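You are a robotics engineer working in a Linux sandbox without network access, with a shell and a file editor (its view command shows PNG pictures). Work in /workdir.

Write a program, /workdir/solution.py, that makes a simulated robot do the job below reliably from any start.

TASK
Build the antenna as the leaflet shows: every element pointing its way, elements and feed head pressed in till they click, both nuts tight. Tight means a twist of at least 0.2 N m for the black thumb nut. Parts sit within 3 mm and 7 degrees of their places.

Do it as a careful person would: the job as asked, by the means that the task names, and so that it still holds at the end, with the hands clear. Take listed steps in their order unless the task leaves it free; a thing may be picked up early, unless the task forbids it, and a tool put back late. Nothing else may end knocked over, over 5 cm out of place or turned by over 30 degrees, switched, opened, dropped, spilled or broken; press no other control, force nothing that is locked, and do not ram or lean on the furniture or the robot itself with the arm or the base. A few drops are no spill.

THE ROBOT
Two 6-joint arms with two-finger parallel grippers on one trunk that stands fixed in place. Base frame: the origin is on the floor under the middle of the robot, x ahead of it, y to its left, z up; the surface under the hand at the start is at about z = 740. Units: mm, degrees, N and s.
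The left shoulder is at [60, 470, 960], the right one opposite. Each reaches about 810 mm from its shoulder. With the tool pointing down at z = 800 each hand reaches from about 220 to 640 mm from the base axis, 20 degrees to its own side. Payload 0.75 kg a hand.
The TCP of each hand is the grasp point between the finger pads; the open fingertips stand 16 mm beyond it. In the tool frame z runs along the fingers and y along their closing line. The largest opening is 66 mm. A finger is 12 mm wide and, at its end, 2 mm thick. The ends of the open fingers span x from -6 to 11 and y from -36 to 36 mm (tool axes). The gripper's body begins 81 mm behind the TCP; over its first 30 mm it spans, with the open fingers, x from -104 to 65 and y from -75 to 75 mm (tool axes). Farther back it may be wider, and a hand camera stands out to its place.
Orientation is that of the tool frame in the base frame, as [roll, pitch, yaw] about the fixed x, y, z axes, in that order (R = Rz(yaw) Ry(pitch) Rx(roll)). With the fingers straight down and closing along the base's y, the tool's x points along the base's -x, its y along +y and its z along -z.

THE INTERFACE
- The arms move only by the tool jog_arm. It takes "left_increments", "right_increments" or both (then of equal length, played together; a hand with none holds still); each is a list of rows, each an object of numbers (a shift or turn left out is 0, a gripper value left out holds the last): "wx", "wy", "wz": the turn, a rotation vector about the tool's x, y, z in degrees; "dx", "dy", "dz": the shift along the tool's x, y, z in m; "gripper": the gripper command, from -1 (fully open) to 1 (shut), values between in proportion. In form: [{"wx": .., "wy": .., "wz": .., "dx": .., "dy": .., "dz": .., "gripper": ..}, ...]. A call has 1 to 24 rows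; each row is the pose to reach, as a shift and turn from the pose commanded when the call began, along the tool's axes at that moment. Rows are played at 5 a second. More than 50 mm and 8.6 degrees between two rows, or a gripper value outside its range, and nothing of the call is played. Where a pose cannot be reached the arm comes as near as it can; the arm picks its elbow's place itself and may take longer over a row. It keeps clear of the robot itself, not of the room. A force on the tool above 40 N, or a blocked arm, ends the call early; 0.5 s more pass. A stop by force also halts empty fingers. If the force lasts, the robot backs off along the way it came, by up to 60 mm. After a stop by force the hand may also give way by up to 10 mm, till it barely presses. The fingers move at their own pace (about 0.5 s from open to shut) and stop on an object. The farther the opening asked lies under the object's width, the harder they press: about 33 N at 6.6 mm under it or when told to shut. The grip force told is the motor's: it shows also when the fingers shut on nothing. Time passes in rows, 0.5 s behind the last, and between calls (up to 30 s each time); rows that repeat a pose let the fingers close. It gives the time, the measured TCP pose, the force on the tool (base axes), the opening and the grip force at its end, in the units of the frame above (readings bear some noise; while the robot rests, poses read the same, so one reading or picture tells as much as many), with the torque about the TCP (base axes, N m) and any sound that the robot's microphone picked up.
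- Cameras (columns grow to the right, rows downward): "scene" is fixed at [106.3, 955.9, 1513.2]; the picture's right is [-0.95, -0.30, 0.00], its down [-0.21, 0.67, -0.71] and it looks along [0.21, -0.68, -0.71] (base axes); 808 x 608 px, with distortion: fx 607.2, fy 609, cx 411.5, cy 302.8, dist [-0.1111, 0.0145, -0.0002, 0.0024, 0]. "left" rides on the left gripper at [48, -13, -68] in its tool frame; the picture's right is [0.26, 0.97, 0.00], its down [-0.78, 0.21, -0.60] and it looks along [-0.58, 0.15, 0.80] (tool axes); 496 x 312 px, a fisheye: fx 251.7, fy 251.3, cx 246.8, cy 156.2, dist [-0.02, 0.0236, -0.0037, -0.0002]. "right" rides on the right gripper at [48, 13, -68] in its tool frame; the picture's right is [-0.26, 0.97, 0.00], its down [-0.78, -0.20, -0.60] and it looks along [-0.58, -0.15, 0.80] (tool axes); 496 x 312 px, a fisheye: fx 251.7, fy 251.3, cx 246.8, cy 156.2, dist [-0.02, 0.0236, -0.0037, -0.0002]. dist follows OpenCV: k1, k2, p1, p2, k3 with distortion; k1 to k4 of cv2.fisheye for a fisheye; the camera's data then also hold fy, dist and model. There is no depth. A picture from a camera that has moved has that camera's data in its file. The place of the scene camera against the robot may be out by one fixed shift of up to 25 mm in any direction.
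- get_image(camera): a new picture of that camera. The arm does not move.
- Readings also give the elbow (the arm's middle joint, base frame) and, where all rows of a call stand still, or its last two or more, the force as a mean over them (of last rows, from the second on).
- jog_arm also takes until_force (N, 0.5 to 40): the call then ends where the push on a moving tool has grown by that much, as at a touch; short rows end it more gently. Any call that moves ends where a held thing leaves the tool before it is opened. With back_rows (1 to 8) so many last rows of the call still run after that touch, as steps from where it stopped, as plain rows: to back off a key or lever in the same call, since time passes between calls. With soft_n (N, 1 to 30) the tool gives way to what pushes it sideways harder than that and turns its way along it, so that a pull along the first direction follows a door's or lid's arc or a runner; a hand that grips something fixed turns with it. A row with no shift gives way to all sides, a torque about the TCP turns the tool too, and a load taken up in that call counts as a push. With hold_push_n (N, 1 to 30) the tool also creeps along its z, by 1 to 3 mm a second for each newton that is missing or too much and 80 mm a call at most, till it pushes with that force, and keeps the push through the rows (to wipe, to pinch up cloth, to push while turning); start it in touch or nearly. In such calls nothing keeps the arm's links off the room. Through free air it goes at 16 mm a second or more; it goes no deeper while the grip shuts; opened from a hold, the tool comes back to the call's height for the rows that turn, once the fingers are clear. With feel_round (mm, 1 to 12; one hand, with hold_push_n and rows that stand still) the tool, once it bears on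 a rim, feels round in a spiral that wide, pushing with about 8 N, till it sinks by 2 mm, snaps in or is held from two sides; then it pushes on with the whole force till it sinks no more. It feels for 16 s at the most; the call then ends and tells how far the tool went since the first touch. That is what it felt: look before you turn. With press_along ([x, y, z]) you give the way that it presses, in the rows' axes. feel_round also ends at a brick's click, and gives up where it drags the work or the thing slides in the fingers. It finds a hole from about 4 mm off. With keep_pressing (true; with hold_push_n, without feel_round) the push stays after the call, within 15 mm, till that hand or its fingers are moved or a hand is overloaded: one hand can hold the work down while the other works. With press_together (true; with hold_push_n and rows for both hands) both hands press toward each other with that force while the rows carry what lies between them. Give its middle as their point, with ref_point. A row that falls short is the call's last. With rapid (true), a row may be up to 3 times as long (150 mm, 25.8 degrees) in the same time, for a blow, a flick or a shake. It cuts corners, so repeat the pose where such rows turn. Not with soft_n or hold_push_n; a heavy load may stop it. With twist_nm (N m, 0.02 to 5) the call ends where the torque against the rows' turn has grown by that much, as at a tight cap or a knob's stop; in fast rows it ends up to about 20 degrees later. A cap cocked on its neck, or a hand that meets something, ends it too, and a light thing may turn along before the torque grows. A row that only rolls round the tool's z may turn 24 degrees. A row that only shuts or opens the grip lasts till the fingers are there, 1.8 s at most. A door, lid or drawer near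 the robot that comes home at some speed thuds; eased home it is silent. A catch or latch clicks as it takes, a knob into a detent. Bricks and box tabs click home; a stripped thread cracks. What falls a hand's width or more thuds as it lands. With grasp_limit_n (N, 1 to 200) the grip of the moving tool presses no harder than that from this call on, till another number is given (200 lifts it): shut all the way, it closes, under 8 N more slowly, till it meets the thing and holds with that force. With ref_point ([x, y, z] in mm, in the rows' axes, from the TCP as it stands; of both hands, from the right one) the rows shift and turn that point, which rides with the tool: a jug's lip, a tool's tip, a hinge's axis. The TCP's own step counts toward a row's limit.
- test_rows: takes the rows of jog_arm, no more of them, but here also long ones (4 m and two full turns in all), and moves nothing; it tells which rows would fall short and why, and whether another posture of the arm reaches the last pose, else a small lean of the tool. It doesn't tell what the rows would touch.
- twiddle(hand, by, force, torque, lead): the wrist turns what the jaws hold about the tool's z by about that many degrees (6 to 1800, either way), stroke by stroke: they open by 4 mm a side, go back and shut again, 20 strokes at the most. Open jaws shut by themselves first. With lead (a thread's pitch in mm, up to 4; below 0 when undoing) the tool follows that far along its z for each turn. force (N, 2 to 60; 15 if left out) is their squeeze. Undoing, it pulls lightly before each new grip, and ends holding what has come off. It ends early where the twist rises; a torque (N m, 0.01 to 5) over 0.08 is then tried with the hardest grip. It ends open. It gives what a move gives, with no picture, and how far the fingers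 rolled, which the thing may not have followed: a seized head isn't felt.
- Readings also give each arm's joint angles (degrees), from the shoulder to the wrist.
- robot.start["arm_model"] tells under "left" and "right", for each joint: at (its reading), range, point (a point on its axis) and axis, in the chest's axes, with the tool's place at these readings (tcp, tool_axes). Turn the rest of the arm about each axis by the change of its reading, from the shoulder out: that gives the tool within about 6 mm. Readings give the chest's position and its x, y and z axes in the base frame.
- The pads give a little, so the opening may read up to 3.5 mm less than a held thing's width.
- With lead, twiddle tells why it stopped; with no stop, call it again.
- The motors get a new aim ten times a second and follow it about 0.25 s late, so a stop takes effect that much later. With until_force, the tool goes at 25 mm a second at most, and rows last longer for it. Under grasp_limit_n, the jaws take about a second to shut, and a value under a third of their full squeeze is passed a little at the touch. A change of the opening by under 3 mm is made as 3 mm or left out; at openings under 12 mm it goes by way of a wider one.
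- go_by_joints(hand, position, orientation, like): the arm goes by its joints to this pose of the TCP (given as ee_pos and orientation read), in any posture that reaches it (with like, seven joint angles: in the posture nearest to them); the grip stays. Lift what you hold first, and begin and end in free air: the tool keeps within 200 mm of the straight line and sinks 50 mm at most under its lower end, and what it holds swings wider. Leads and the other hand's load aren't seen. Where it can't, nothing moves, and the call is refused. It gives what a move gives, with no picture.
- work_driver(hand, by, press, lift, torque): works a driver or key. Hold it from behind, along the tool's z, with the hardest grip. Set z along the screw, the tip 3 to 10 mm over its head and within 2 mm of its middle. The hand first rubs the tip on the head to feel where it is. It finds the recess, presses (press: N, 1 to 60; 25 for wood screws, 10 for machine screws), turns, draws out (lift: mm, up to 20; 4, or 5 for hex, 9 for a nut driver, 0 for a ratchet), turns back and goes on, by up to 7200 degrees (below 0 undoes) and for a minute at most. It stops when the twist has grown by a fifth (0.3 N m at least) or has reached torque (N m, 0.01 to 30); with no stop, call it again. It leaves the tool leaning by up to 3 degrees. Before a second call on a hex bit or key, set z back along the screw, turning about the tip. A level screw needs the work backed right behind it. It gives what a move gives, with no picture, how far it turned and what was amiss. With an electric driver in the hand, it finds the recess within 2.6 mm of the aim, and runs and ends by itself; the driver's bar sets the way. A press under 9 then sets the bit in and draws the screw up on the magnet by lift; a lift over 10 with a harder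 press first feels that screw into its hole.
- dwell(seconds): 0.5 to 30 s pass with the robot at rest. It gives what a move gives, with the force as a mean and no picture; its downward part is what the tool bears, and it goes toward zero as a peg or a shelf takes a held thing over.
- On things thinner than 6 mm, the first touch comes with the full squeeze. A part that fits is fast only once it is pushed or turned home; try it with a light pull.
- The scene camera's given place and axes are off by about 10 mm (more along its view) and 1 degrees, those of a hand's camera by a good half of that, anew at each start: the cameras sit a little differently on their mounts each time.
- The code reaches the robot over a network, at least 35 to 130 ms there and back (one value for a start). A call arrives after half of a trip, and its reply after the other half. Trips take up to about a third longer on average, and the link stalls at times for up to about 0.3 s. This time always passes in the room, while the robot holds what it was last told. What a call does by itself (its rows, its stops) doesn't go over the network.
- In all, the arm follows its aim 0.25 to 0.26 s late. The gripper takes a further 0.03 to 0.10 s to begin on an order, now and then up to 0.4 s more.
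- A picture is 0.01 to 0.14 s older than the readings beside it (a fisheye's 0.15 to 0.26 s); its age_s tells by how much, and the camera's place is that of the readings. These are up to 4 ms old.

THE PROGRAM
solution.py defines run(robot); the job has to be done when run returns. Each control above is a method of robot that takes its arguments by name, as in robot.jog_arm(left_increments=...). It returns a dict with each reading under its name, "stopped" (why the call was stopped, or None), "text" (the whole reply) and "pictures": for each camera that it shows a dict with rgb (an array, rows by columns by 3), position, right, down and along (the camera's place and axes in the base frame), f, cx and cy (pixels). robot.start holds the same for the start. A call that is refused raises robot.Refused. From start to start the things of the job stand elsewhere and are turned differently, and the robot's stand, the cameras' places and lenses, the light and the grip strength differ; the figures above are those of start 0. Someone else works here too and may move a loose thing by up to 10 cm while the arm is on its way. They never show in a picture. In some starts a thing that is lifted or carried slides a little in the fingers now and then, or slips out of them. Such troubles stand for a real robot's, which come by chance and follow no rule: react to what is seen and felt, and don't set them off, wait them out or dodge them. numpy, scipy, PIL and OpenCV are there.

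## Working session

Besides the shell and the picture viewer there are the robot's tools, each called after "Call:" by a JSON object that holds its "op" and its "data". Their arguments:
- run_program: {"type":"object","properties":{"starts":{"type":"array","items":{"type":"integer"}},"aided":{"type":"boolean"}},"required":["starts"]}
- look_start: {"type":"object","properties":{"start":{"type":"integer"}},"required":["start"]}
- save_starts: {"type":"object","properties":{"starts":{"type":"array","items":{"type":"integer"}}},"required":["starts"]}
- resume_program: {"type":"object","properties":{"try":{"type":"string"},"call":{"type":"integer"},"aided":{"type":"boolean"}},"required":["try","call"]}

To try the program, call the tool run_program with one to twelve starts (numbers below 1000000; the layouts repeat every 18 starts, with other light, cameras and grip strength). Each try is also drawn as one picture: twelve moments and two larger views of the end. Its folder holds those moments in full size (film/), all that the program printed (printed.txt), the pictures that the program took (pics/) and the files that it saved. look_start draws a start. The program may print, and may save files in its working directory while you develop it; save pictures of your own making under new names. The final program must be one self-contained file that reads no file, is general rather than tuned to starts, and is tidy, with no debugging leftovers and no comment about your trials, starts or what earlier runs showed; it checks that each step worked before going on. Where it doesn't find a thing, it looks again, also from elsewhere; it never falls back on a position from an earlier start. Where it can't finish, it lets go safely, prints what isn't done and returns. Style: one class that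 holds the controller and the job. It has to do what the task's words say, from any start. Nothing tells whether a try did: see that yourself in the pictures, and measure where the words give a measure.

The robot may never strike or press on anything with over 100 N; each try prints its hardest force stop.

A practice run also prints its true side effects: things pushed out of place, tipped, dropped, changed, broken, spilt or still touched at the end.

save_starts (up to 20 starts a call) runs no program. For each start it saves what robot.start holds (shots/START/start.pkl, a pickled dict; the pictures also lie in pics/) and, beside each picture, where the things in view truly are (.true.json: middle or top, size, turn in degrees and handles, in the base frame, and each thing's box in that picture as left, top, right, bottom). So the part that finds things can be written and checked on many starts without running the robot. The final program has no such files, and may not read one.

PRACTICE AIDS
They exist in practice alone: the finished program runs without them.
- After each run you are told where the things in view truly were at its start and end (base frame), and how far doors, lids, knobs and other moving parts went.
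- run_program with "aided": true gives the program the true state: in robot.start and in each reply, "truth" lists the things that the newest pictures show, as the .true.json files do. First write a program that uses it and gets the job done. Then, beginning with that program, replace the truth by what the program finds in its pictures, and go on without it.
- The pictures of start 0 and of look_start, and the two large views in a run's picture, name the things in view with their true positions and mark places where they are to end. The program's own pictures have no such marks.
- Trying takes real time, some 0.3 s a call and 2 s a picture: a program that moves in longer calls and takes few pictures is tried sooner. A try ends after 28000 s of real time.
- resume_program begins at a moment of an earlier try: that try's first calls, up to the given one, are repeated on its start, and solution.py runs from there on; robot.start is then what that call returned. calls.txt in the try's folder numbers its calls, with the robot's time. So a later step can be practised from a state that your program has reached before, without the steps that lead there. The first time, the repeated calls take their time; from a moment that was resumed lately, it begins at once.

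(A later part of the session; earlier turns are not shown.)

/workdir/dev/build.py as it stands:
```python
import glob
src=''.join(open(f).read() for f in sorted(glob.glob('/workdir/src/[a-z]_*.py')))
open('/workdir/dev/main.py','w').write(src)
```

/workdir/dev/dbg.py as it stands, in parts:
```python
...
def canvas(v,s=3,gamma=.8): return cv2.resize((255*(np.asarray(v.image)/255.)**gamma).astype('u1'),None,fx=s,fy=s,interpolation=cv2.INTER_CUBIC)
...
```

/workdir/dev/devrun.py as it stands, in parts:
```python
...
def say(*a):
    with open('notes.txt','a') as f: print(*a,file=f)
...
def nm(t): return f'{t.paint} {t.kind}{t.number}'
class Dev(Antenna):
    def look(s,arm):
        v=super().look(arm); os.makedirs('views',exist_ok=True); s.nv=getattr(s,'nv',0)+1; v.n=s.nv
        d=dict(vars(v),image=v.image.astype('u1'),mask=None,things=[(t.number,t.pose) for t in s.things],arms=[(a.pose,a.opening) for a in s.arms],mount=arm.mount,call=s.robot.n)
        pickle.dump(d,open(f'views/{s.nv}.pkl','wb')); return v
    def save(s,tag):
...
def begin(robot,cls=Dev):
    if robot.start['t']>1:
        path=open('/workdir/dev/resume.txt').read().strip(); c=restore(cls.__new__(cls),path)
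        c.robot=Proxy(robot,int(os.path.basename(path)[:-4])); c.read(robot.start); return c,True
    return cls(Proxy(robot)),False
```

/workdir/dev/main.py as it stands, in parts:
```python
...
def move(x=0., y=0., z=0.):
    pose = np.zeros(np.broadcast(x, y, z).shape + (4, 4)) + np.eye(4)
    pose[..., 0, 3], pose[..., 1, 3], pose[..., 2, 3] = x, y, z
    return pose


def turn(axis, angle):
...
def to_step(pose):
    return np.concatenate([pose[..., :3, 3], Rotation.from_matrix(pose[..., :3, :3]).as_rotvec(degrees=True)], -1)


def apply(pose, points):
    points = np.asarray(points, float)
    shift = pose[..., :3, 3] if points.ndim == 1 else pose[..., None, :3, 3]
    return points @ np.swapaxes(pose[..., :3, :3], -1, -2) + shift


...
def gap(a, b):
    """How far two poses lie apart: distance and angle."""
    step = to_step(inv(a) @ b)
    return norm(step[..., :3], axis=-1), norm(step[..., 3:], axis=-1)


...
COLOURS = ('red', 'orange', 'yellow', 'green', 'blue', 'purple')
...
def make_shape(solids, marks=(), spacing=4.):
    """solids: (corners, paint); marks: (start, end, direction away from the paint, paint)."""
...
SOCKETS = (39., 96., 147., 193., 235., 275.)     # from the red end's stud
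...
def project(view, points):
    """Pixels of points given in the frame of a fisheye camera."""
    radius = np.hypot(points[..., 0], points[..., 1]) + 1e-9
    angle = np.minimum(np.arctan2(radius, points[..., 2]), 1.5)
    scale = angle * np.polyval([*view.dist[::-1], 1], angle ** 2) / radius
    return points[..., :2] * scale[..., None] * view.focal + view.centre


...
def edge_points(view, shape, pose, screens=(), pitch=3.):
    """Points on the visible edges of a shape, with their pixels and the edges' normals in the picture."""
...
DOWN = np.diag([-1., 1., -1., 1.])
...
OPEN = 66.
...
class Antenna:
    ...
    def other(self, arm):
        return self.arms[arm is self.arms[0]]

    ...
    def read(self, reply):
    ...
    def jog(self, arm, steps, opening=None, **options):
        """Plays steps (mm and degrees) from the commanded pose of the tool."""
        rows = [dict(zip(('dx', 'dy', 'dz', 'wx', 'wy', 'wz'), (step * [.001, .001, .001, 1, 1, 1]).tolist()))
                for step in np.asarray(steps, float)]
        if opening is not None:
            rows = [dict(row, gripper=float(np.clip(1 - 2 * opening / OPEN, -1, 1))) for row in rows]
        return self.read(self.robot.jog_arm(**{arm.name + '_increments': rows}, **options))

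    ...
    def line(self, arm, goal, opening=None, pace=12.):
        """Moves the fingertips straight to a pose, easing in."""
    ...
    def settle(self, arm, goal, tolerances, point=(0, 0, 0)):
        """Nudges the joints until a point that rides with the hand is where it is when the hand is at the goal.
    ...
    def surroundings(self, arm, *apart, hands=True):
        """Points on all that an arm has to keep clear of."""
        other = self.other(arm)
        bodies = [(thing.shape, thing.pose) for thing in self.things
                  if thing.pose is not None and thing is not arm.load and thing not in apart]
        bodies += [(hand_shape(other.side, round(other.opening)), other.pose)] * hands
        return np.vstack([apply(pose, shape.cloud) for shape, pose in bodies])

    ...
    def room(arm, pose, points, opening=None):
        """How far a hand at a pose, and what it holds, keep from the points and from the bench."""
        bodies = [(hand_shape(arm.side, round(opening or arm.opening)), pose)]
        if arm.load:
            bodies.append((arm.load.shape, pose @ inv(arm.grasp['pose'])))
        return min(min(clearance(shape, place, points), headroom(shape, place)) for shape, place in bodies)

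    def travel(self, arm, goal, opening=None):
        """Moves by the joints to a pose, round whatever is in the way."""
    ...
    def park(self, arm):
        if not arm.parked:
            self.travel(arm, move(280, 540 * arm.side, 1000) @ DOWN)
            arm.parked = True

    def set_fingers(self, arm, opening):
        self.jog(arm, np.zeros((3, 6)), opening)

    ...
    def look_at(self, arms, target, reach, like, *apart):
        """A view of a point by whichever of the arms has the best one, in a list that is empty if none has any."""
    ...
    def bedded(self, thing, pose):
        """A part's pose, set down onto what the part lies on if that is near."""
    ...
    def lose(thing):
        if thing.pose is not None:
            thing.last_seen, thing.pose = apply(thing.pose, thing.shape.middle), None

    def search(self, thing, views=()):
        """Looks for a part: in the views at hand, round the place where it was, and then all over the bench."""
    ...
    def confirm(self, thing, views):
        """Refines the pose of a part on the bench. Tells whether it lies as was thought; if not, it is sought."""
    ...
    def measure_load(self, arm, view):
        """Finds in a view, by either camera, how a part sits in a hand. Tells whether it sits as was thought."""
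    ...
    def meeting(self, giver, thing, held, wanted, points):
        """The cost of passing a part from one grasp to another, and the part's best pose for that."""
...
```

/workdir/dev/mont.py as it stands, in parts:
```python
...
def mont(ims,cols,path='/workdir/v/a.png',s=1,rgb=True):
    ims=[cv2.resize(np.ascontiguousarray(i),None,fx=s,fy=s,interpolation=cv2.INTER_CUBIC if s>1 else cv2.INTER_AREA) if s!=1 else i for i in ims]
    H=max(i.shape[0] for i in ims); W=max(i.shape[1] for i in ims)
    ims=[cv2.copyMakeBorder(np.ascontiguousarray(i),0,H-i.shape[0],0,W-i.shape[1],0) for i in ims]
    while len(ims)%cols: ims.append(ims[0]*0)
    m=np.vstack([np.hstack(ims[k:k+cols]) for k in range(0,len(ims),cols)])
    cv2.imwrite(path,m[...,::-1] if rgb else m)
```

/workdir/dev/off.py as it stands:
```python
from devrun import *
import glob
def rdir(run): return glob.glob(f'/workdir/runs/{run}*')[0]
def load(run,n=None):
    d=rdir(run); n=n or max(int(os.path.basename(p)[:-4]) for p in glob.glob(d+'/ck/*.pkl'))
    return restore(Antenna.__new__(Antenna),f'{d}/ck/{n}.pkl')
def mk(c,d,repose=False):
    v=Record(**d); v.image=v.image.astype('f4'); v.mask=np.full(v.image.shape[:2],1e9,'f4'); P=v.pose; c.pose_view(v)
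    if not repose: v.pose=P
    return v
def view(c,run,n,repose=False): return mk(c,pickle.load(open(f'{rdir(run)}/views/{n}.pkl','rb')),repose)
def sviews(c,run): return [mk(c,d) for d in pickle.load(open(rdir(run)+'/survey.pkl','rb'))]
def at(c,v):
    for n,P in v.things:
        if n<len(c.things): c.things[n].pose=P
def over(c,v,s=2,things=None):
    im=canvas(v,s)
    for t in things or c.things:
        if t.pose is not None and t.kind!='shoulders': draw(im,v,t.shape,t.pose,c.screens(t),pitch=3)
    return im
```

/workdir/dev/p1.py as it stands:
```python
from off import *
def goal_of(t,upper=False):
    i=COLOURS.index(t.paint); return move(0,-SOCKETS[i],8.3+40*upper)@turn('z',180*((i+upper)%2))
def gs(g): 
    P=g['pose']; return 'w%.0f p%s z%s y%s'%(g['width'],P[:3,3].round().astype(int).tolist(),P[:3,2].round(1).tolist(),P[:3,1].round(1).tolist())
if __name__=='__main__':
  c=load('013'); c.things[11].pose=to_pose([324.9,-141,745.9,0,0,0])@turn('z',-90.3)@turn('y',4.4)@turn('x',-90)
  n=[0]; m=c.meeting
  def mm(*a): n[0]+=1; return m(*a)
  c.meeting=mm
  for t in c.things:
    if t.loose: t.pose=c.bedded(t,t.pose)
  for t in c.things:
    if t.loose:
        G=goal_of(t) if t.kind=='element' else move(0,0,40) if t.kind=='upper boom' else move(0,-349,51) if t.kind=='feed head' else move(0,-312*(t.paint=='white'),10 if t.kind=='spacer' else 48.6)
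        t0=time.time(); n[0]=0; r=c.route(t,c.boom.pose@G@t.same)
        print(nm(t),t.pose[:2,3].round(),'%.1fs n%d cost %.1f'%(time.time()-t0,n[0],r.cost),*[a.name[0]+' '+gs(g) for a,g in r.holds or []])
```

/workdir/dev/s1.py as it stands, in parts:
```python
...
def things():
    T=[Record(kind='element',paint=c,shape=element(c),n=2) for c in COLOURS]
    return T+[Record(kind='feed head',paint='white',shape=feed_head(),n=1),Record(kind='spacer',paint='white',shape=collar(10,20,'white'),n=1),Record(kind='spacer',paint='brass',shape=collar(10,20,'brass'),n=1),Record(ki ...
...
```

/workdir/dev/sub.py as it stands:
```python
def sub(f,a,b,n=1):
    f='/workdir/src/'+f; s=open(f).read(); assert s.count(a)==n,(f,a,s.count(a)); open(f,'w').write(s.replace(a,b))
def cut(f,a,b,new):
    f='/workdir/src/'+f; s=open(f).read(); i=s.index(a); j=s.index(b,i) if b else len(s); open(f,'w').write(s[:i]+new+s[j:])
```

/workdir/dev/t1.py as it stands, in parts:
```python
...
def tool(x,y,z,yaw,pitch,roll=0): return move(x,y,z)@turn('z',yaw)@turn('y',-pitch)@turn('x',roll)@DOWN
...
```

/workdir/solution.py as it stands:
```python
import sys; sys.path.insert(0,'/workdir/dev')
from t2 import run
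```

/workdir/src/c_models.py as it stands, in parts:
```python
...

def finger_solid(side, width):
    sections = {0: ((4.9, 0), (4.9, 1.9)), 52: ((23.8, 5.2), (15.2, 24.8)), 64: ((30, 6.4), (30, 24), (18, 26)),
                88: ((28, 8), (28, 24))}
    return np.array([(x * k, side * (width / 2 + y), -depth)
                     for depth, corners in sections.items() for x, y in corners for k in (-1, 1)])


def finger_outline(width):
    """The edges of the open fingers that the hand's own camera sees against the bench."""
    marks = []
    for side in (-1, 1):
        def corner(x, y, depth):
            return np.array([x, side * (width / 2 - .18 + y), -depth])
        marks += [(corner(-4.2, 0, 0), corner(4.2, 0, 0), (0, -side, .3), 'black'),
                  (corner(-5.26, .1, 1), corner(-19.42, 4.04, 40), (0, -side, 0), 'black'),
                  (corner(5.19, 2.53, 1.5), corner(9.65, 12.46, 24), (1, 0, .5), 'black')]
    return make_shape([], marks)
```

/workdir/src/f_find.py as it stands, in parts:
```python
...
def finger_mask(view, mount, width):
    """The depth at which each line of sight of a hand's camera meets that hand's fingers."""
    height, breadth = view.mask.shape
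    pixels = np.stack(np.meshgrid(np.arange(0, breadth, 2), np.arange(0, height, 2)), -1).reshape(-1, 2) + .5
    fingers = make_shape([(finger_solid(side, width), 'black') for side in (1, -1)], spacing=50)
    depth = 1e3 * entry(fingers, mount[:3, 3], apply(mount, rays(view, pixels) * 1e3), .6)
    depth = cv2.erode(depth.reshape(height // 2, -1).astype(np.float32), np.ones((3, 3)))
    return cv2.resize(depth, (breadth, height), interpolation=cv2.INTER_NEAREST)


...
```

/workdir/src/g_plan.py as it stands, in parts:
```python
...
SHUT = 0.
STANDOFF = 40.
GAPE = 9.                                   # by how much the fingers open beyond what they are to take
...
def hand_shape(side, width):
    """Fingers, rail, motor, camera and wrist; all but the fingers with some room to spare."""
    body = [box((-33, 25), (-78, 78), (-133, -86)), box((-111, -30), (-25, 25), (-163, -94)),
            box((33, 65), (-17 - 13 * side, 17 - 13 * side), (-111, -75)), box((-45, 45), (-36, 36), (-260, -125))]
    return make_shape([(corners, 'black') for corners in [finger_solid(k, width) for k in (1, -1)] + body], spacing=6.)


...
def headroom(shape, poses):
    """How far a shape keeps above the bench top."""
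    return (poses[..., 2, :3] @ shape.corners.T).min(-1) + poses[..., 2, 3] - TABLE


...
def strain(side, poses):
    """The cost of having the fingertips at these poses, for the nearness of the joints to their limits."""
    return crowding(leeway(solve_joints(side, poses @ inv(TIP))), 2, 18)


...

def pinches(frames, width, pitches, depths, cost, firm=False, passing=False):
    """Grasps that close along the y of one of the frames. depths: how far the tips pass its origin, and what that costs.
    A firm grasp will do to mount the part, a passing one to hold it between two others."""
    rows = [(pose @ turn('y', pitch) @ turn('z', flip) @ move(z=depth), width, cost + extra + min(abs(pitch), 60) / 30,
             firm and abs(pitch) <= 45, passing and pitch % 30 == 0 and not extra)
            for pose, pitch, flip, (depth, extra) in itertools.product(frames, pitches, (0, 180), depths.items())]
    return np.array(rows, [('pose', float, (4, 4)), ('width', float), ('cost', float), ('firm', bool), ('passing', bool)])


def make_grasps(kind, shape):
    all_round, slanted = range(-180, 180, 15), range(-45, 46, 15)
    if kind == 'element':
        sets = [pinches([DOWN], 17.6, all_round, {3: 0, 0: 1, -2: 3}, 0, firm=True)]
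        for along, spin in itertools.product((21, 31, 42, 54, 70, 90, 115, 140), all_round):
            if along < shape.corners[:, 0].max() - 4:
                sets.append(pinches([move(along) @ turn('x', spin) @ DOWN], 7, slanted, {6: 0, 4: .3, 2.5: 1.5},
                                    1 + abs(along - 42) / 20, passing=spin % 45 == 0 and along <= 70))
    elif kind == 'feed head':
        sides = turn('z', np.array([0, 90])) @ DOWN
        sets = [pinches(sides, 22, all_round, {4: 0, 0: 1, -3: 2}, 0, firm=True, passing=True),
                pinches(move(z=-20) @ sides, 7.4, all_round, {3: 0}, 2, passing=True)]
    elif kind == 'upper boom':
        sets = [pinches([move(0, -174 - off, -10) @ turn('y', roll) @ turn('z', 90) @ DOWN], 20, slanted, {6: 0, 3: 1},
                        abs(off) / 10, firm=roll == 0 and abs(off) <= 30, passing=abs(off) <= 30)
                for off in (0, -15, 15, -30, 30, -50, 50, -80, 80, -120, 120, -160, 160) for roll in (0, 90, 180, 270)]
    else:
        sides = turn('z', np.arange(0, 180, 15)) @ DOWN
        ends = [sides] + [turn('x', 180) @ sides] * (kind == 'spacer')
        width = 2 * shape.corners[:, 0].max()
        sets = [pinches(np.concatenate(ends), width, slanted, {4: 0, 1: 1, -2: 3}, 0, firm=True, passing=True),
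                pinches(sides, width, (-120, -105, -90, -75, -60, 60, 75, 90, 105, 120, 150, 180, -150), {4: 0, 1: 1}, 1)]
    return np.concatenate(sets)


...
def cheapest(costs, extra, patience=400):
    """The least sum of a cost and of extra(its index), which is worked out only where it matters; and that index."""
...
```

```bash
cd /workdir/dev; python3 - <<'E'
from sub import *
cut('g_plan.py','def pinches','def make_grasps','''def pinches(frames, width, pitches, depths, cost, firm=False, passing=False):
    """Grasps that close along the y of one of the frames. depths: how far the tips pass its origin, and what that costs.
    A firm grasp will do to mount the part, a passing one to hold it between two others."""
    rows = [(pose @ turn('y', pitch) @ turn('z', flip) @ move(z=depth), width, cost + extra + min(abs(pitch), 60) / 30,
             firm and abs(pitch) <= 45, passing and pitch % 30 == 0 and not extra)
            for pose, pitch, flip, (depth, extra) in itertools.product(frames, pitches, (0, 180), depths.items())]
    return np.array(rows, [('pose', float, (4, 4)), ('width', float), ('cost', float), ('firm', bool), ('passing', bool)])


''')
cut('g_plan.py',"        for along, spin in itertools","    elif kind == 'feed head'",'''        for along, pitch in itertools.product((21, 31, 42, 54, 70, 90, 115, 140), slanted):
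            if along < shape.corners[:, 0].max() - 4:
                corner, frames = 4.9 * abs(np.sin(np.radians(pitch))), move(along) @ turn('x', np.arange(0, 360, 15)) @ DOWN
                depths = {(past - corner) / np.cos(np.radians(pitch)): cost for past, cost in ((8, 0), (5, .3), (3.8, 1), (2.7, 2.5))}
                sets.append(pinches(frames, 7, [pitch], depths, 1 + abs(along - 42) / 20, passing=along <= 70))
''')
E
cat > ../src/k_skill.py <<'E'

    # ------------------------------------------------------------ handling parts

    def grip(self, arm, thing, grasp):
        """Shuts the fingers and checks that they have the part."""
        self.set_fingers(arm, SHUT)
        if not grasp['width'] - 4.5 < arm.opening < grasp['width'] + 3.5:
            self.set_fingers(arm, max(arm.opening, grasp['width']) + GAPE)
            self.line(arm, arm.pose @ move(z=-STANDOFF))
            raise RuntimeError(f'the {arm.name} hand missed the {thing.paint} {thing.kind}')
        arm.load, arm.grasp = thing, grasp

    def release(self, arm):
        """Opens the fingers a little and draws the hand back."""
        arm.load = None
        self.set_fingers(arm, arm.grasp['width'] + GAPE)
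        self.line(arm, arm.pose @ move(z=-STANDOFF))

    def check_load(self, arm):
        if arm.load and arm.opening < arm.grasp['width'] - 4.8 - .2 * max(0, arm.grasp['width'] - 8):
            thing, arm.load = arm.load, None
            self.lose(thing)
            raise RuntimeError(f'the {thing.paint} {thing.kind} slipped out of the {arm.name} hand')

    def close_in(self, arm, thing, grasp):
        """Brings the open fingers round a part and shuts them."""
        goal = thing.pose @ grasp['pose']
        self.line(arm, goal @ move(z=-20), grasp['width'] + GAPE)
        self.settle(arm, goal @ move(z=-20), [1.5, 1.5, 2.5, 1.5, 1.5, 1.5])
        self.line(arm, goal @ move(z=-1), pace=6)
        self.settle(arm, goal, [1, 1, .7, 1.5, 1.5, 1.5])
        self.grip(arm, thing, grasp)

    def lift_out(self, arm):
        """Raises what the hand has taken, drawing it out sideways first if something is above it."""
        points, start = self.surroundings(arm, hands=False), arm.pose
        along = np.degrees(np.arctan2(*arm.load.pose[1::-1, int(arm.load.kind == 'upper boom')]))
        ways = [np.array([(0, 0, STANDOFF)])]
        for lift, length, heading in itertools.product((7, 16), (25, 50, 90, 140, 200, 260, 320), along + np.arange(0, 360, 30)):
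            x, y, _ = apply(turn('z', heading), (length, 0, 0))
            ways.append(np.array([(0, 0, lift), (x, y, lift), (x, y, lift + STANDOFF)]))
        costs = np.array([norm(way[-1]) / 60 + strain(arm.side, move(*way.T) @ start).max() / 3 for way in ways])

        def trouble(index):
            corners, cost = np.vstack([(0, 0, 0), ways[index]]), 0.
            for a, b in zip(corners, corners[1:]):
                for shift in np.linspace(a, b, int(norm(b - a) / 7) + 2)[1:]:
                    needed = min(5, norm(shift) / 4 - 4)
                    cost += max(0, needed - self.room(arm, move(*shift) @ start, points))
                    if cost > 40:
                        return 40
            return cost
        index = cheapest(costs, trouble)[1]
        for shift in ways[index or 0]:
            self.line(arm, move(*shift) @ start, pace=8)
        self.check_load(arm)

    def pick(self, arm, thing, grasp):
        """Picks a part up, unless it turns out to lie otherwise than was thought."""
        like = thing.pose @ grasp['pose']
        middle = (like[:3, 3] + apply(thing.pose, thing.shape.middle if thing.kind == 'upper boom' else (0, 0, 0))) / 2
        views = self.look_at([arm], middle, 190, like @ turn('x', 20 * arm.side), thing)
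        if views and not self.confirm(thing, views):
            return
        pose = thing.pose @ grasp['pose'] @ move(z=-STANDOFF)
        wide = self.room(arm, pose, self.surroundings(arm), OPEN) > 8
        self.park(self.other(arm))
        self.travel(arm, pose, OPEN if wide else grasp['width'] + GAPE)
        if self.confirm(thing, views + [self.look(arm)]):
            self.close_in(arm, thing, grasp)
            self.lift_out(arm)

    def hand_over(self, giver, grasp):
        """Passes a part to the other hand, unless it turns out to sit otherwise than was thought."""
        thing, taker = giver.load, self.other(giver)
        pose = self.meeting(giver, thing, giver.grasp, grasp, self.surroundings(giver, hands=False))[1]
        if gap(pose, thing.pose)[0] > 3 or gap(pose, thing.pose)[1] > 3:
            self.park(taker)
            self.travel(giver, pose @ giver.grasp['pose'])
            self.check_load(giver)
        self.travel(taker, thing.pose @ grasp['pose'] @ move(z=-STANDOFF), min(OPEN, grasp['width'] + 35))
        if self.measure_load(giver, self.look(taker)):
            self.close_in(taker, thing, grasp)
            self.release(giver)
            self.park(giver)
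            self.check_load(taker)

    def fetch(self, thing, goals, mounting=True):
        """Gets a part into a hand that can set it at one of the goals. Gives that arm and that goal."""
        for _ in range(10):
            if thing.pose is None:
                self.search(thing)
            route, holder = self.route(thing, goals, mounting), self.holder(thing)
            if not route.holds:
                raise RuntimeError(f'no way to bring the {thing.paint} {thing.kind} to its place')
            if not holder:
                self.pick(route.holds[0][0], thing, route.holds[0][1])
            elif len(route.holds) > 1:
                self.hand_over(holder, route.holds[1][1])
            else:
                return holder, route.goal
        raise RuntimeError(f'the {thing.paint} {thing.kind} keeps getting away')

    def aim(self, arm, goal, height, point):
        """Holds a part at a height above a place on the antenna, with a point of it right over its own place.
        Gives that place as the hand's camera sees it."""
        thing = arm.load
        self.park(self.other(arm))
        self.travel(arm, move(z=height + 12) @ self.boom.pose @ goal @ arm.grasp['pose'])
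        self.check_load(arm)
        for above in (height + 4, height):
            view = self.look(arm)
            self.measure_load(arm, view)
            site = self.site([view], goal)
            pose = move(z=above) @ site @ arm.grasp['pose']
            self.line(arm, pose, pace=5)
            self.settle(arm, pose, [.4, .4, 1.2, 1, 1, 1], apply(inv(arm.grasp['pose']), point))
        return site

    def press(self, arm, force, **options):
        """Presses straight down."""
        self.jog(arm, np.zeros((5, 6)), hold_push_n=force, press_along=(-arm.tool[2, :3]).tolist(), **options)
        arm.lead = np.zeros(6)
E
python3 build.py; cat >> devrun.py <<'E'
def gs(g):
    P=g['pose']; return 'w%.0f p%s z%s y%s'%(g['width'],P[:3,3].round(1).tolist(),P[:3,2].round(2).tolist(),P[:3,1].round(1).tolist())
def st(P): return to_step(P).round(1).tolist()
def wrapm(name,report):
    f=getattr(Antenna,name)
    def g(s,*a,**k):
        pre=report(s,None,*a,**k); r=f(s,*a,**k); report(s,(r,pre),*a,**k); return r
    setattr(Dev,name,g)
LAST={}
_fit=main.fit
def fit2(*a,**k):
    r=_fit(*a,**k); LAST.setdefault('fits',[]).append(r); del LAST['fits'][:-60]; return r
main.fit=fit2
def r_route(s,o,t,*a,**k):
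    if o and not getattr(s,'quiet',0): say(f' #{s.robot.n} route',nm(t),'%.1f'%o[0].cost,*[a.name[0]+' '+gs(g) for a,g in o[0].holds or []])
def r_confirm(s,o,t,v):
    if not o: LAST['fits']=[]; return t.pose
    F=LAST['fits']; say(f'  v{s.nv} confirm',o[0],st(inv(o[1])@t.pose),'head %.1f'%headroom(t.shape,t.pose),'sc %.2f/%d %.2f/%d'%(F[-2].score,F[-2].count,F[-1].score,F[-1].count))
def r_load(s,o,a,v):
    if not o: LAST['fits']=[]; return a.load.pose
    b=max(LAST['fits'],key=merit); say(f'  v{s.nv} load',o[0],st(inv(o[1])@a.load.pose),'sc %.2f/%d n%d'%(b.score,b.count,len(LAST['fits'])))
def r_site(s,o,v,goal,*a):
    if o: b=LAST['fits'][-1]; say('   site',st(inv(s.boom.pose@goal)@o[0]),'sc %.2f/%d'%(b.score,b.count))
def r_settle(s,o,a,goal,tol,point=(0,0,0)):
    if not o: return s.robot.n
    if not o[0] or s.robot.n-o[1]>8: say('   settle',o[0],s.robot.n-o[1],(apply(a.pose,point)-apply(goal,point)).round(1),st(a.pose@inv(goal))[3:])
def r_grip(s,o,a,t,g):
    if not o: return a.pose
    say(f'  #{s.robot.n} grip',a.name,a.opening,'moved',st(inv(o[1])@a.pose))
for n,r in dict(route=r_route,confirm=r_confirm,measure_load=r_load,site=r_site,settle=r_settle,grip=r_grip).items(): wrapm(n,r)
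E
cat > t3.py <<'E'
from devrun import *
def goal_of(t,upper=False):
    i=COLOURS.index(t.paint); return move(0,-SOCKETS[i],8.3+40*upper)@turn('z',180*((i+upper)%2))
def run(robot):
    c,_=begin(robot)
    try:
        for t in c.things:
            if t.loose and t.pose is not None: t.pose=c.bedded(t,t.pose)
        t=c.things[3]; G=goal_of(t)
        a,_=c.fetch(t,c.boom.pose@G@t.same); c.save('fetched')
        site=c.aim(a,G,15,(0,0,-20)); c.save('aimed')
        def rep(tag): say(tag,st(inv(site)@t.pose),c.reply[a.name+'_contact_force'],a.opening)
        rep('aimed'); c.press(a,25,feel_round=3); rep('pressed'); c.read(c.robot.dwell(seconds=1)); rep('dwell'); c.look(a)
        c.release(a); rep('released'); c.look(a)
    except Exception: say(traceback.format_exc())
E
echo /workdir/runs/013_start0/ck/190.pkl > resume.txt; sed -i 's/from t2/from t3/' ../solution.py; export OMP_NUM_THREADS=1; python3 p1.py | cut -c1-150 | sed -n '1,2p;11,12p'
```

```text
red element2 [543. 363.] 1.2s n511 cost 23.7 l w7 p[21, 5, 0] z[0.0, 1.0, -0.0] y[0.0, 0.0, 1.0] r w7 p[51, -1, 5] z[-0.5, -0.2, 0.8] y[0.0, -1.0, -0.
red element3 [ 527. -267.] 0.2s n68 cost 16.0 r w7 p[54, 4, 1] z[0.0, 1.0, 0.3] y[0.0, -0.3, 1.0] l w18 p[0, 0, 0] z[-0.5, 0.0, -0.9] y[0.0, 1.0, 0.0]
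purple element12 [273. 595.] 0.1s n74 cost 25.7 l w7 p[32, 4, 0] z[0.3, 1.0, -0.0] y[0.0, -0.0, -1.0] r w7 p[51, 0, 6] z[-0.5, 0.0, 0.9] y[0.0, -1.0, 
purple element13 [599.  47.] 0.0s n0 cost 70.0
```

Call:
{"op": "resume_program", "data": {"try": "013_start0", "call": 190}}

```text
start 0: the program ran to its end; ended at 411 s after 48 calls; force stops 0; side effects: none; picture: runs/014_start0/film.png
truly, at the start (base frame, mm): upper boom middle [268.0, 174.0, 758.0], turned -90.0 degrees; red antenna element middle [568.0, 428.0, 747.0], turned 74.0 degrees; red antenna element middle [595.0, -278.0, 747.0], turned -4.0 degrees; orange antenna element middle [579.0, 236.0, 747.0], turned 180.0 degrees; orange antenna element middle [404.0, -77.0, 761.0], turned 89.0 degrees; yellow antenna element middle [206.0, 367.0, 747.0], turned -98.0 degrees; yellow antenna element middle [494.0, 118.0, 752.0], turned -75.0 degrees; green antenna element middle [369.0, 593.0, 747.0], turned -87.0 degrees; green antenna element middle [431.0, -7.0, 747.0], turned -158.0 degrees; blue antenna element middle [543.0, 315.0, 747.0], turned 141.0 degrees; blue antenna element middle [315.0, -173.0, 747.0], turned -91.0 degrees; purple antenna element middle [248.0, 598.0, 748.0], turned -170.0 degrees; purple antenna element middle [589.0, 21.0, 748.0], turned -87.0 degrees; brass spacer middle [258.0, 646.0, 750.0], turned -179.0 degrees; white spacer middle [352.0, 327.0, 750.0], turned 5.0 degrees; black thumb nut middle [260.0, -161.0, 756.0], turned 130.0 degrees
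truly, at the end (base frame, mm): upper boom middle [268.0, 174.0, 758.0], turned -90.0 degrees; red antenna element middle [568.0, 428.0, 747.0], turned 74.0 degrees; red antenna element middle [520.0, 325.0, 812.0], turned -90.0 degrees; orange antenna element middle [579.0, 236.0, 747.0], turned 180.0 degrees; orange antenna element middle [404.0, -77.0, 761.0], turned 89.0 degrees; yellow antenna element middle [206.0, 367.0, 747.0], turned -98.0 degrees; yellow antenna element middle [494.0, 118.0, 752.0], turned -75.0 degrees; green antenna element middle [369.0, 593.0, 747.0], turned -87.0 degrees; green antenna element middle [431.0, -7.0, 747.0], turned -158.0 degrees; blue antenna element middle [543.0, 315.0, 747.0], turned 141.0 degrees; blue antenna element middle [315.0, -173.0, 747.0], turned -91.0 degrees; purple antenna element middle [248.0, 598.0, 748.0], turned -170.0 degrees; purple antenna element middle [589.0, 21.0, 748.0], turned -87.0 degrees; brass spacer middle [258.0, 646.0, 750.0], turned -179.0 degrees; white spacer middle [352.0, 327.0, 750.0], turned 5.0 degrees; black thumb nut middle [260.0, -161.0, 756.0], turned 130.0 degrees
```

```bash
cd /workdir; cat runs/014*/notes.txt
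```

```text
 #190 route red element3 16.0 r w7 p[54.0, 3.7, 1.0] z[0.0, 0.97, 0.26] y[0.0, -0.3, 1.0] l w18 p[0.0, 0.0, 0.0] z[-0.5, 0.0, -0.87] y[0.0, 1.0, 0.0]
  v59 confirm True [0.1, -0.1, 1.6, 1.6, 0.4, -0.2] head 0.3 sc 0.76/146 0.76/146
  v60 confirm True [0.1, 0.5, 0.4, 1.0, 0.2, -0.2] head -0.0 sc 0.71/269 0.65/122
  #201 grip right 6.6 moved [-0.4, 1.1, 0.3, -0.0, -0.0, 0.1]
 #202 route red element3 11.1 r w7 p[54.0, 3.7, 1.0] z[0.0, 0.97, 0.26] y[0.0, -0.3, 1.0] l w18 p[0.0, 0.0, 0.0] z[-0.5, 0.0, -0.87] y[0.0, 1.0, 0.0]
  v61 load True [0.2, -0.1, -2.0, -1.1, -0.8, 1.1] sc 0.58/129 n4
  #211 grip left 17.1 moved [-0.0, -0.1, 0.2, 0.0, -0.1, 0.1]
 #215 route red element3 1.9 l w18 p[0.0, 0.0, 0.0] z[-0.5, 0.0, -0.87] y[0.0, 1.0, 0.0]
== ck 216 fetched t=378 real=234 cpu=3 view=61
  v62 load True [-0.3, -0.1, 0.1, -0.1, 3.3, -0.4] sc 0.63/89 n1
   site [-0.3, 0.2, 0.0, 0.0, 0.0, 0.0] sc 0.98/4
  v63 load True [0.2, 0.1, 0.1, -0.0, -1.5, -0.2] sc 0.62/89 n1
   site [-0.0, 0.0, 0.0, 0.0, 0.0, 0.0] sc 0.00/0
== ck 230 aimed t=395 real=250 cpu=3 view=63
aimed [0.6, -0.3, 15.0, 0.0, 0.1, 0.2] [-6.6, 2.0, 0.5] 16.9
   #231 jog_arm {'hold_push_n': 25, 'press_along': [-0.47, -0.01, 0.88], 'feel_round': 3} left joints allow a turn about the tool's z of: [180.0, -160.0] | the left tool went since the first touch: [-2.7, 0.6, -13.3] | heard: snap | stopped in row 5 (left hand): it sank and bears again, or is held from two sides; the commanded pose is now the measured one
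pressed [-0.3, 0.2, -2.1, -0.2, -0.9, 0.0] [3.1, -0.1, 4.4] 16.8
dwell [-0.4, 0.1, -2.0, -0.3, -0.9, 0.1] [3.6, -1.4, 2.3] 16.8
released [-0.4, 0.1, -2.0, -0.3, -0.9, 0.1] [-8.6, 2.2, 0.4] 26.7
```

```bash
cd /workdir/dev; export OMP_NUM_THREADS=1; cat > sv.py <<'E'
from off import *
def shown(run,ns,cols=2,s=1.4,ck=None,rows=312):
    c=load(ck or run); ims=[]
    for n in ns:
        v=view(c,run,n); at(c,v); im=over(c,v,s)[:int(rows*s)]; cv2.putText(im,str(n),(5,20),0,.7,(255,255,0),2); ims.append(im)
    mont(ims,cols)
if __name__=='__main__': shown(sys.argv[1],list(map(int,sys.argv[2:])))
E
python3 sv.py 014 60 61 63 65; cat ../runs/014*/printed.txt | head -20
```

```text
(no output)
```

View /workdir/v/a.png

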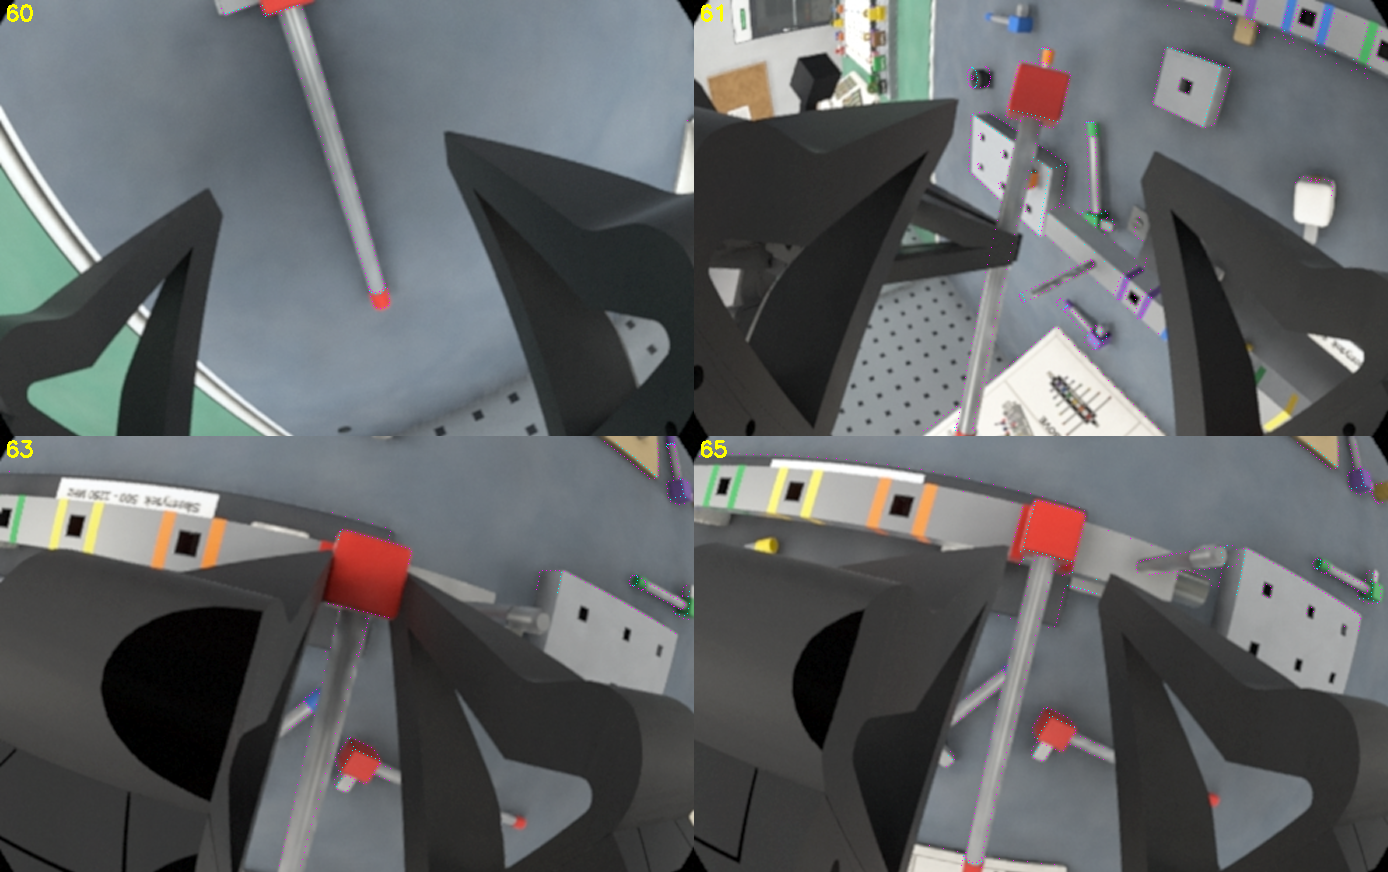

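```bash
cd /workdir/dev; export OMP_NUM_THREADS=1; python3 - <<'E'
from off import *
c=load('014'); ims=[]
print([a.mount[:3,3] for a in c.arms])
for n in(63,65):
    v=view(c,'014',n); at(c,v); im=canvas(v,1.2); m=cv2.resize((v.mask<1e3).astype('u1'),im.shape[1::-1]); im[m>0,1]+=40; ims.append(im)
    print([(t.kind,len(edge_points(v,c.boom.shape,c.boom.pose,[(t.shape,t.pose,.5)]).points)) for t in c.things[:4]+c.things[20:23]])
mont(ims,2)
E
```

```text
[array([ 34.33, -13.43, -83.16]), array([ 42.9 ,  17.61, -80.67])]
[('shoulders', 51), ('lower boom', 0), ('element', 51), ('element', 0), ('stand', 51), ('base plate', 51), ('leaflet', 51)]
[('shoulders', 144), ('lower boom', 0), ('element', 144), ('element', 89), ('stand', 144), ('base plate', 144), ('leaflet', 144)]
```

View /workdir/v/a.png

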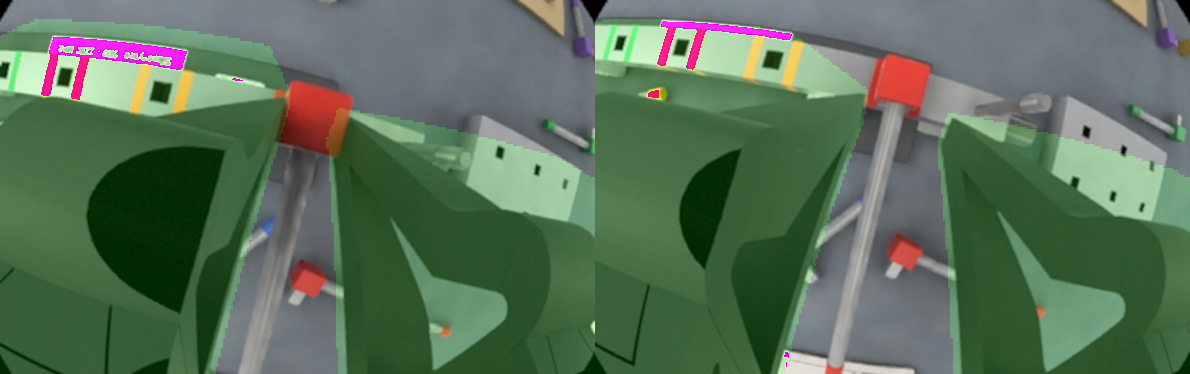

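```bash
cd /workdir/dev; export OMP_NUM_THREADS=1; python3 - <<'E'
from off import *
X,Y,D=np.meshgrid(np.arange(0,36,1.),np.arange(-2,44,2.),np.arange(0,92,4.),indexing='ij')
votes=np.zeros(X.shape); tot=np.zeros(X.shape)
def carve(v,mount,w,wt,img):
    br=((img*v.gain).mean(-1)>.85).astype('u1'); br=cv2.erode(br,np.ones((2,2)))
    for side in(1,-1):
      for sx in (1,):
        P=np.stack([X*sx,side*(w/2+Y),-D],-1).reshape(-1,3); a=apply(inv(mount),P); u=project(v,a).round().astype(int)
        ok=(a[:,2]>1)&(u[:,0]>=0)&(u[:,0]<496)&(u[:,1]>=0)&(u[:,1]<312); b=np.zeros(len(P)); b[ok]=br[u[ok,1],u[ok,0]]
        votes[...]+=wt*b.reshape(X.shape)
for k in range(18):
    arms,B=pickle.load(open(f'/workdir/cache/cal{k}.pkl','rb'))
    for a in arms: carve(a.views[0],a.mount,65.9,1,np.median([v.image for v in a.views[:7]],0))
c=load('014')
for n in(61,62,63,64,65):
    v=view(c,'014',n); carve(v,c.arms[v.side<0].mount,v.opening,2,v.image)
keep=votes<2
print('depth\\y',np.arange(-2,44,2))
for j,d in enumerate(np.arange(0,92,4)):
    print('%3d'%d,' '.join('%2d'%(np.nonzero(keep[:,i,j])[0].max() if keep[:,i,j].any() else -1) for i in range(X.shape[1])))
E
```

```text
depth\y [-2  0  2  4  6  8 10 12 14 16 18 20 22 24 26 28 30 32 34 36 38 40 42]
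  0 -1  4  4  3  2  1  1  0 -1 -1 -1 -1 -1 -1 -1 -1 -1 -1 -1 -1 -1 -1 -1
  4 -1  6  5  5  4  3  2  1  0 -1 -1 -1 -1 -1 -1 -1 -1 -1 -1 -1 -1 -1 -1
  8 -1  7  7  6  6  5  4  3  2  1  0 -1 -1 -1 -1 -1 -1 -1 -1 -1 -1 -1 -1
 12  8  8  8  7  7  6  5  4  3  3  2  1  0 -1 -1 -1 -1 -1 -1 -1 -1 -1 -1
 16 10  9  9  8  8  7  7  6  5  4  3  2  1  0 -1 -1 -1 -1 -1 -1 -1 -1 -1
 20 11 10 10 10  9  9  8  8  7  6  5  4  3  2  1  0 -1 -1 -1 -1 -1 -1 -1
 24 12 11 11 11 11 10 10  9  8  7  6  5  5  4  3  2  0  0 -1 -1 -1 -1 -1
 28 13 13 12 12 12 11 11 10 10  9  8  7  6  5  4  3  2  1  0 -1 -1 -1 -1
 32 14 14 14 13 13 12 12 12 11 10 10  9  8  7  6  5  4  3  2  1  0 -1 -1
 36 16 15 15 14 14 14 13 13 12 12 11 10  9  8  7  7  6  5  4  3  1  1  0
 40 16 16 16 15 15 15 14 14 13 13 12 12 11 10  9  8  7  6  5  4  3  3  2
 44 17 17 17 16 16 16 15 15 15 14 14 13 12 12 11 10  9  8  7  6  6  6  6
 48 18 18 18 18 17 17 16 16 16 15 15 14 14 13 12 11 11 10 10 10 10  9  9
 52 20 19 19 18 18 18 18 17 17 16 16 15 15 15 14 14 14 14 13 13 13 12 12
 56 21 20 20 20 19 19 18 18 18 18 18 18 17 18 18 18 18 17 17 16 17 16 16
 60 22 21 21 20 21 21 21 21 21 21 21 21 21 22 21 21 20 20 19 19 35 35 35
 64 16 23 23 23 23 23 23 24 24 24 24 24 24 23 23 22 21 35 35 35 35 35 35
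 68 -1 25 25 26 26 26 26 26 26 26 25 25 24 23 35 35 35 35 35 35 35 35 35
 72 28 28 27 30 29 29 28 28 27 26 25 35 35 35 35 35 35 35 35 35 35 35 35
 76 30 31 30 29 28 27 26 24 35 35 35 35 35 35 35 35 35 35 35 35 35 35 35
 80 26 26 24 24 23 35 35 35 35 35 35 35 35 35 35 35 35 35 35 35 35 35 35
 84 29 28 27 35 35 35 35 35 35 35 35 35 35 35 35 35 35 35 35 35 35 35 35
 88 35 35 35 35 35 35 35 35 35 35 35 35 35 35 35 35 35 35 35 35 35 35 35
```

```bash
cd /workdir/dev; export OMP_NUM_THREADS=1; python3 - <<'E'
from sub import *
cut('c_models.py','def finger_solid','def finger_outline','''FINGER = {0: ((-4.9, 0), (4.9, 0), (4.9, 1.9), (-4.9, 1.9)), 53: ((-24.2, 5.3), (19, 3), (15.5, 25), (-15.5, 25)),
          63: ((-30, 6.4), (23, 3), (23.5, 22), (20, 29), (-30, 24)), 80: ((-28, 8), (23, 5), (23, 29), (-28, 24))}


def finger_solid(side, width, depths):
    """A finger between some of its cross sections."""
    return np.array([(x, side * (width / 2 + y), -depth) for depth in depths for x, y in FINGER[depth]])


''')
sub('f_find.py',"[(finger_solid(side, width), 'black') for side in (1, -1)], spacing=50)","[(finger_solid(side, width, depths), 'black') for side in (1, -1) for depths in ((0, 53), (53, 63, 80))],\n                         spacing=50)")
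sub('g_plan.py','''    return make_shape([(corners, 'black') for corners in [finger_solid(k, width) for k in (1, -1)] + body], spacing=6.)''',
'''    fingers = [finger_solid(k, width, (0, 53, 63, 80)) for k in (1, -1)]
    return make_shape([(corners, 'black') for corners in fingers + body], spacing=6.)''')
sub('g_plan.py',"(-133, -86)","(-133, -84)")
E
python3 build.py; python3 - <<'E'
from off import *
c=load('014'); ims=[]
for n in(63,65,60,61):
    v=view(c,'014',n); at(c,v); im=over(c,v,1.2); m=cv2.resize((v.mask<1e3).astype('u1'),im.shape[1::-1]); im[m>0,1]=np.minimum(im[m>0,1],215)+40; ims.append(im[:250])
    if n in(63,65):
        G=move(0,-39,8.3); LAST['fits']=[]; s=c.site([v],G); print(st(inv(c.boom.pose@G)@s),LAST['fits'][-1].score,LAST['fits'][-1].count)
mont(ims,2)
E
```

```text
[-0.4, 0.1, -0.0, 0.2, -0.2, 0.2] 0.8759895524458334 203
[-0.4, -0.2, 0.0, 0.1, -0.0, 0.3] 0.8111756939018376 338
```

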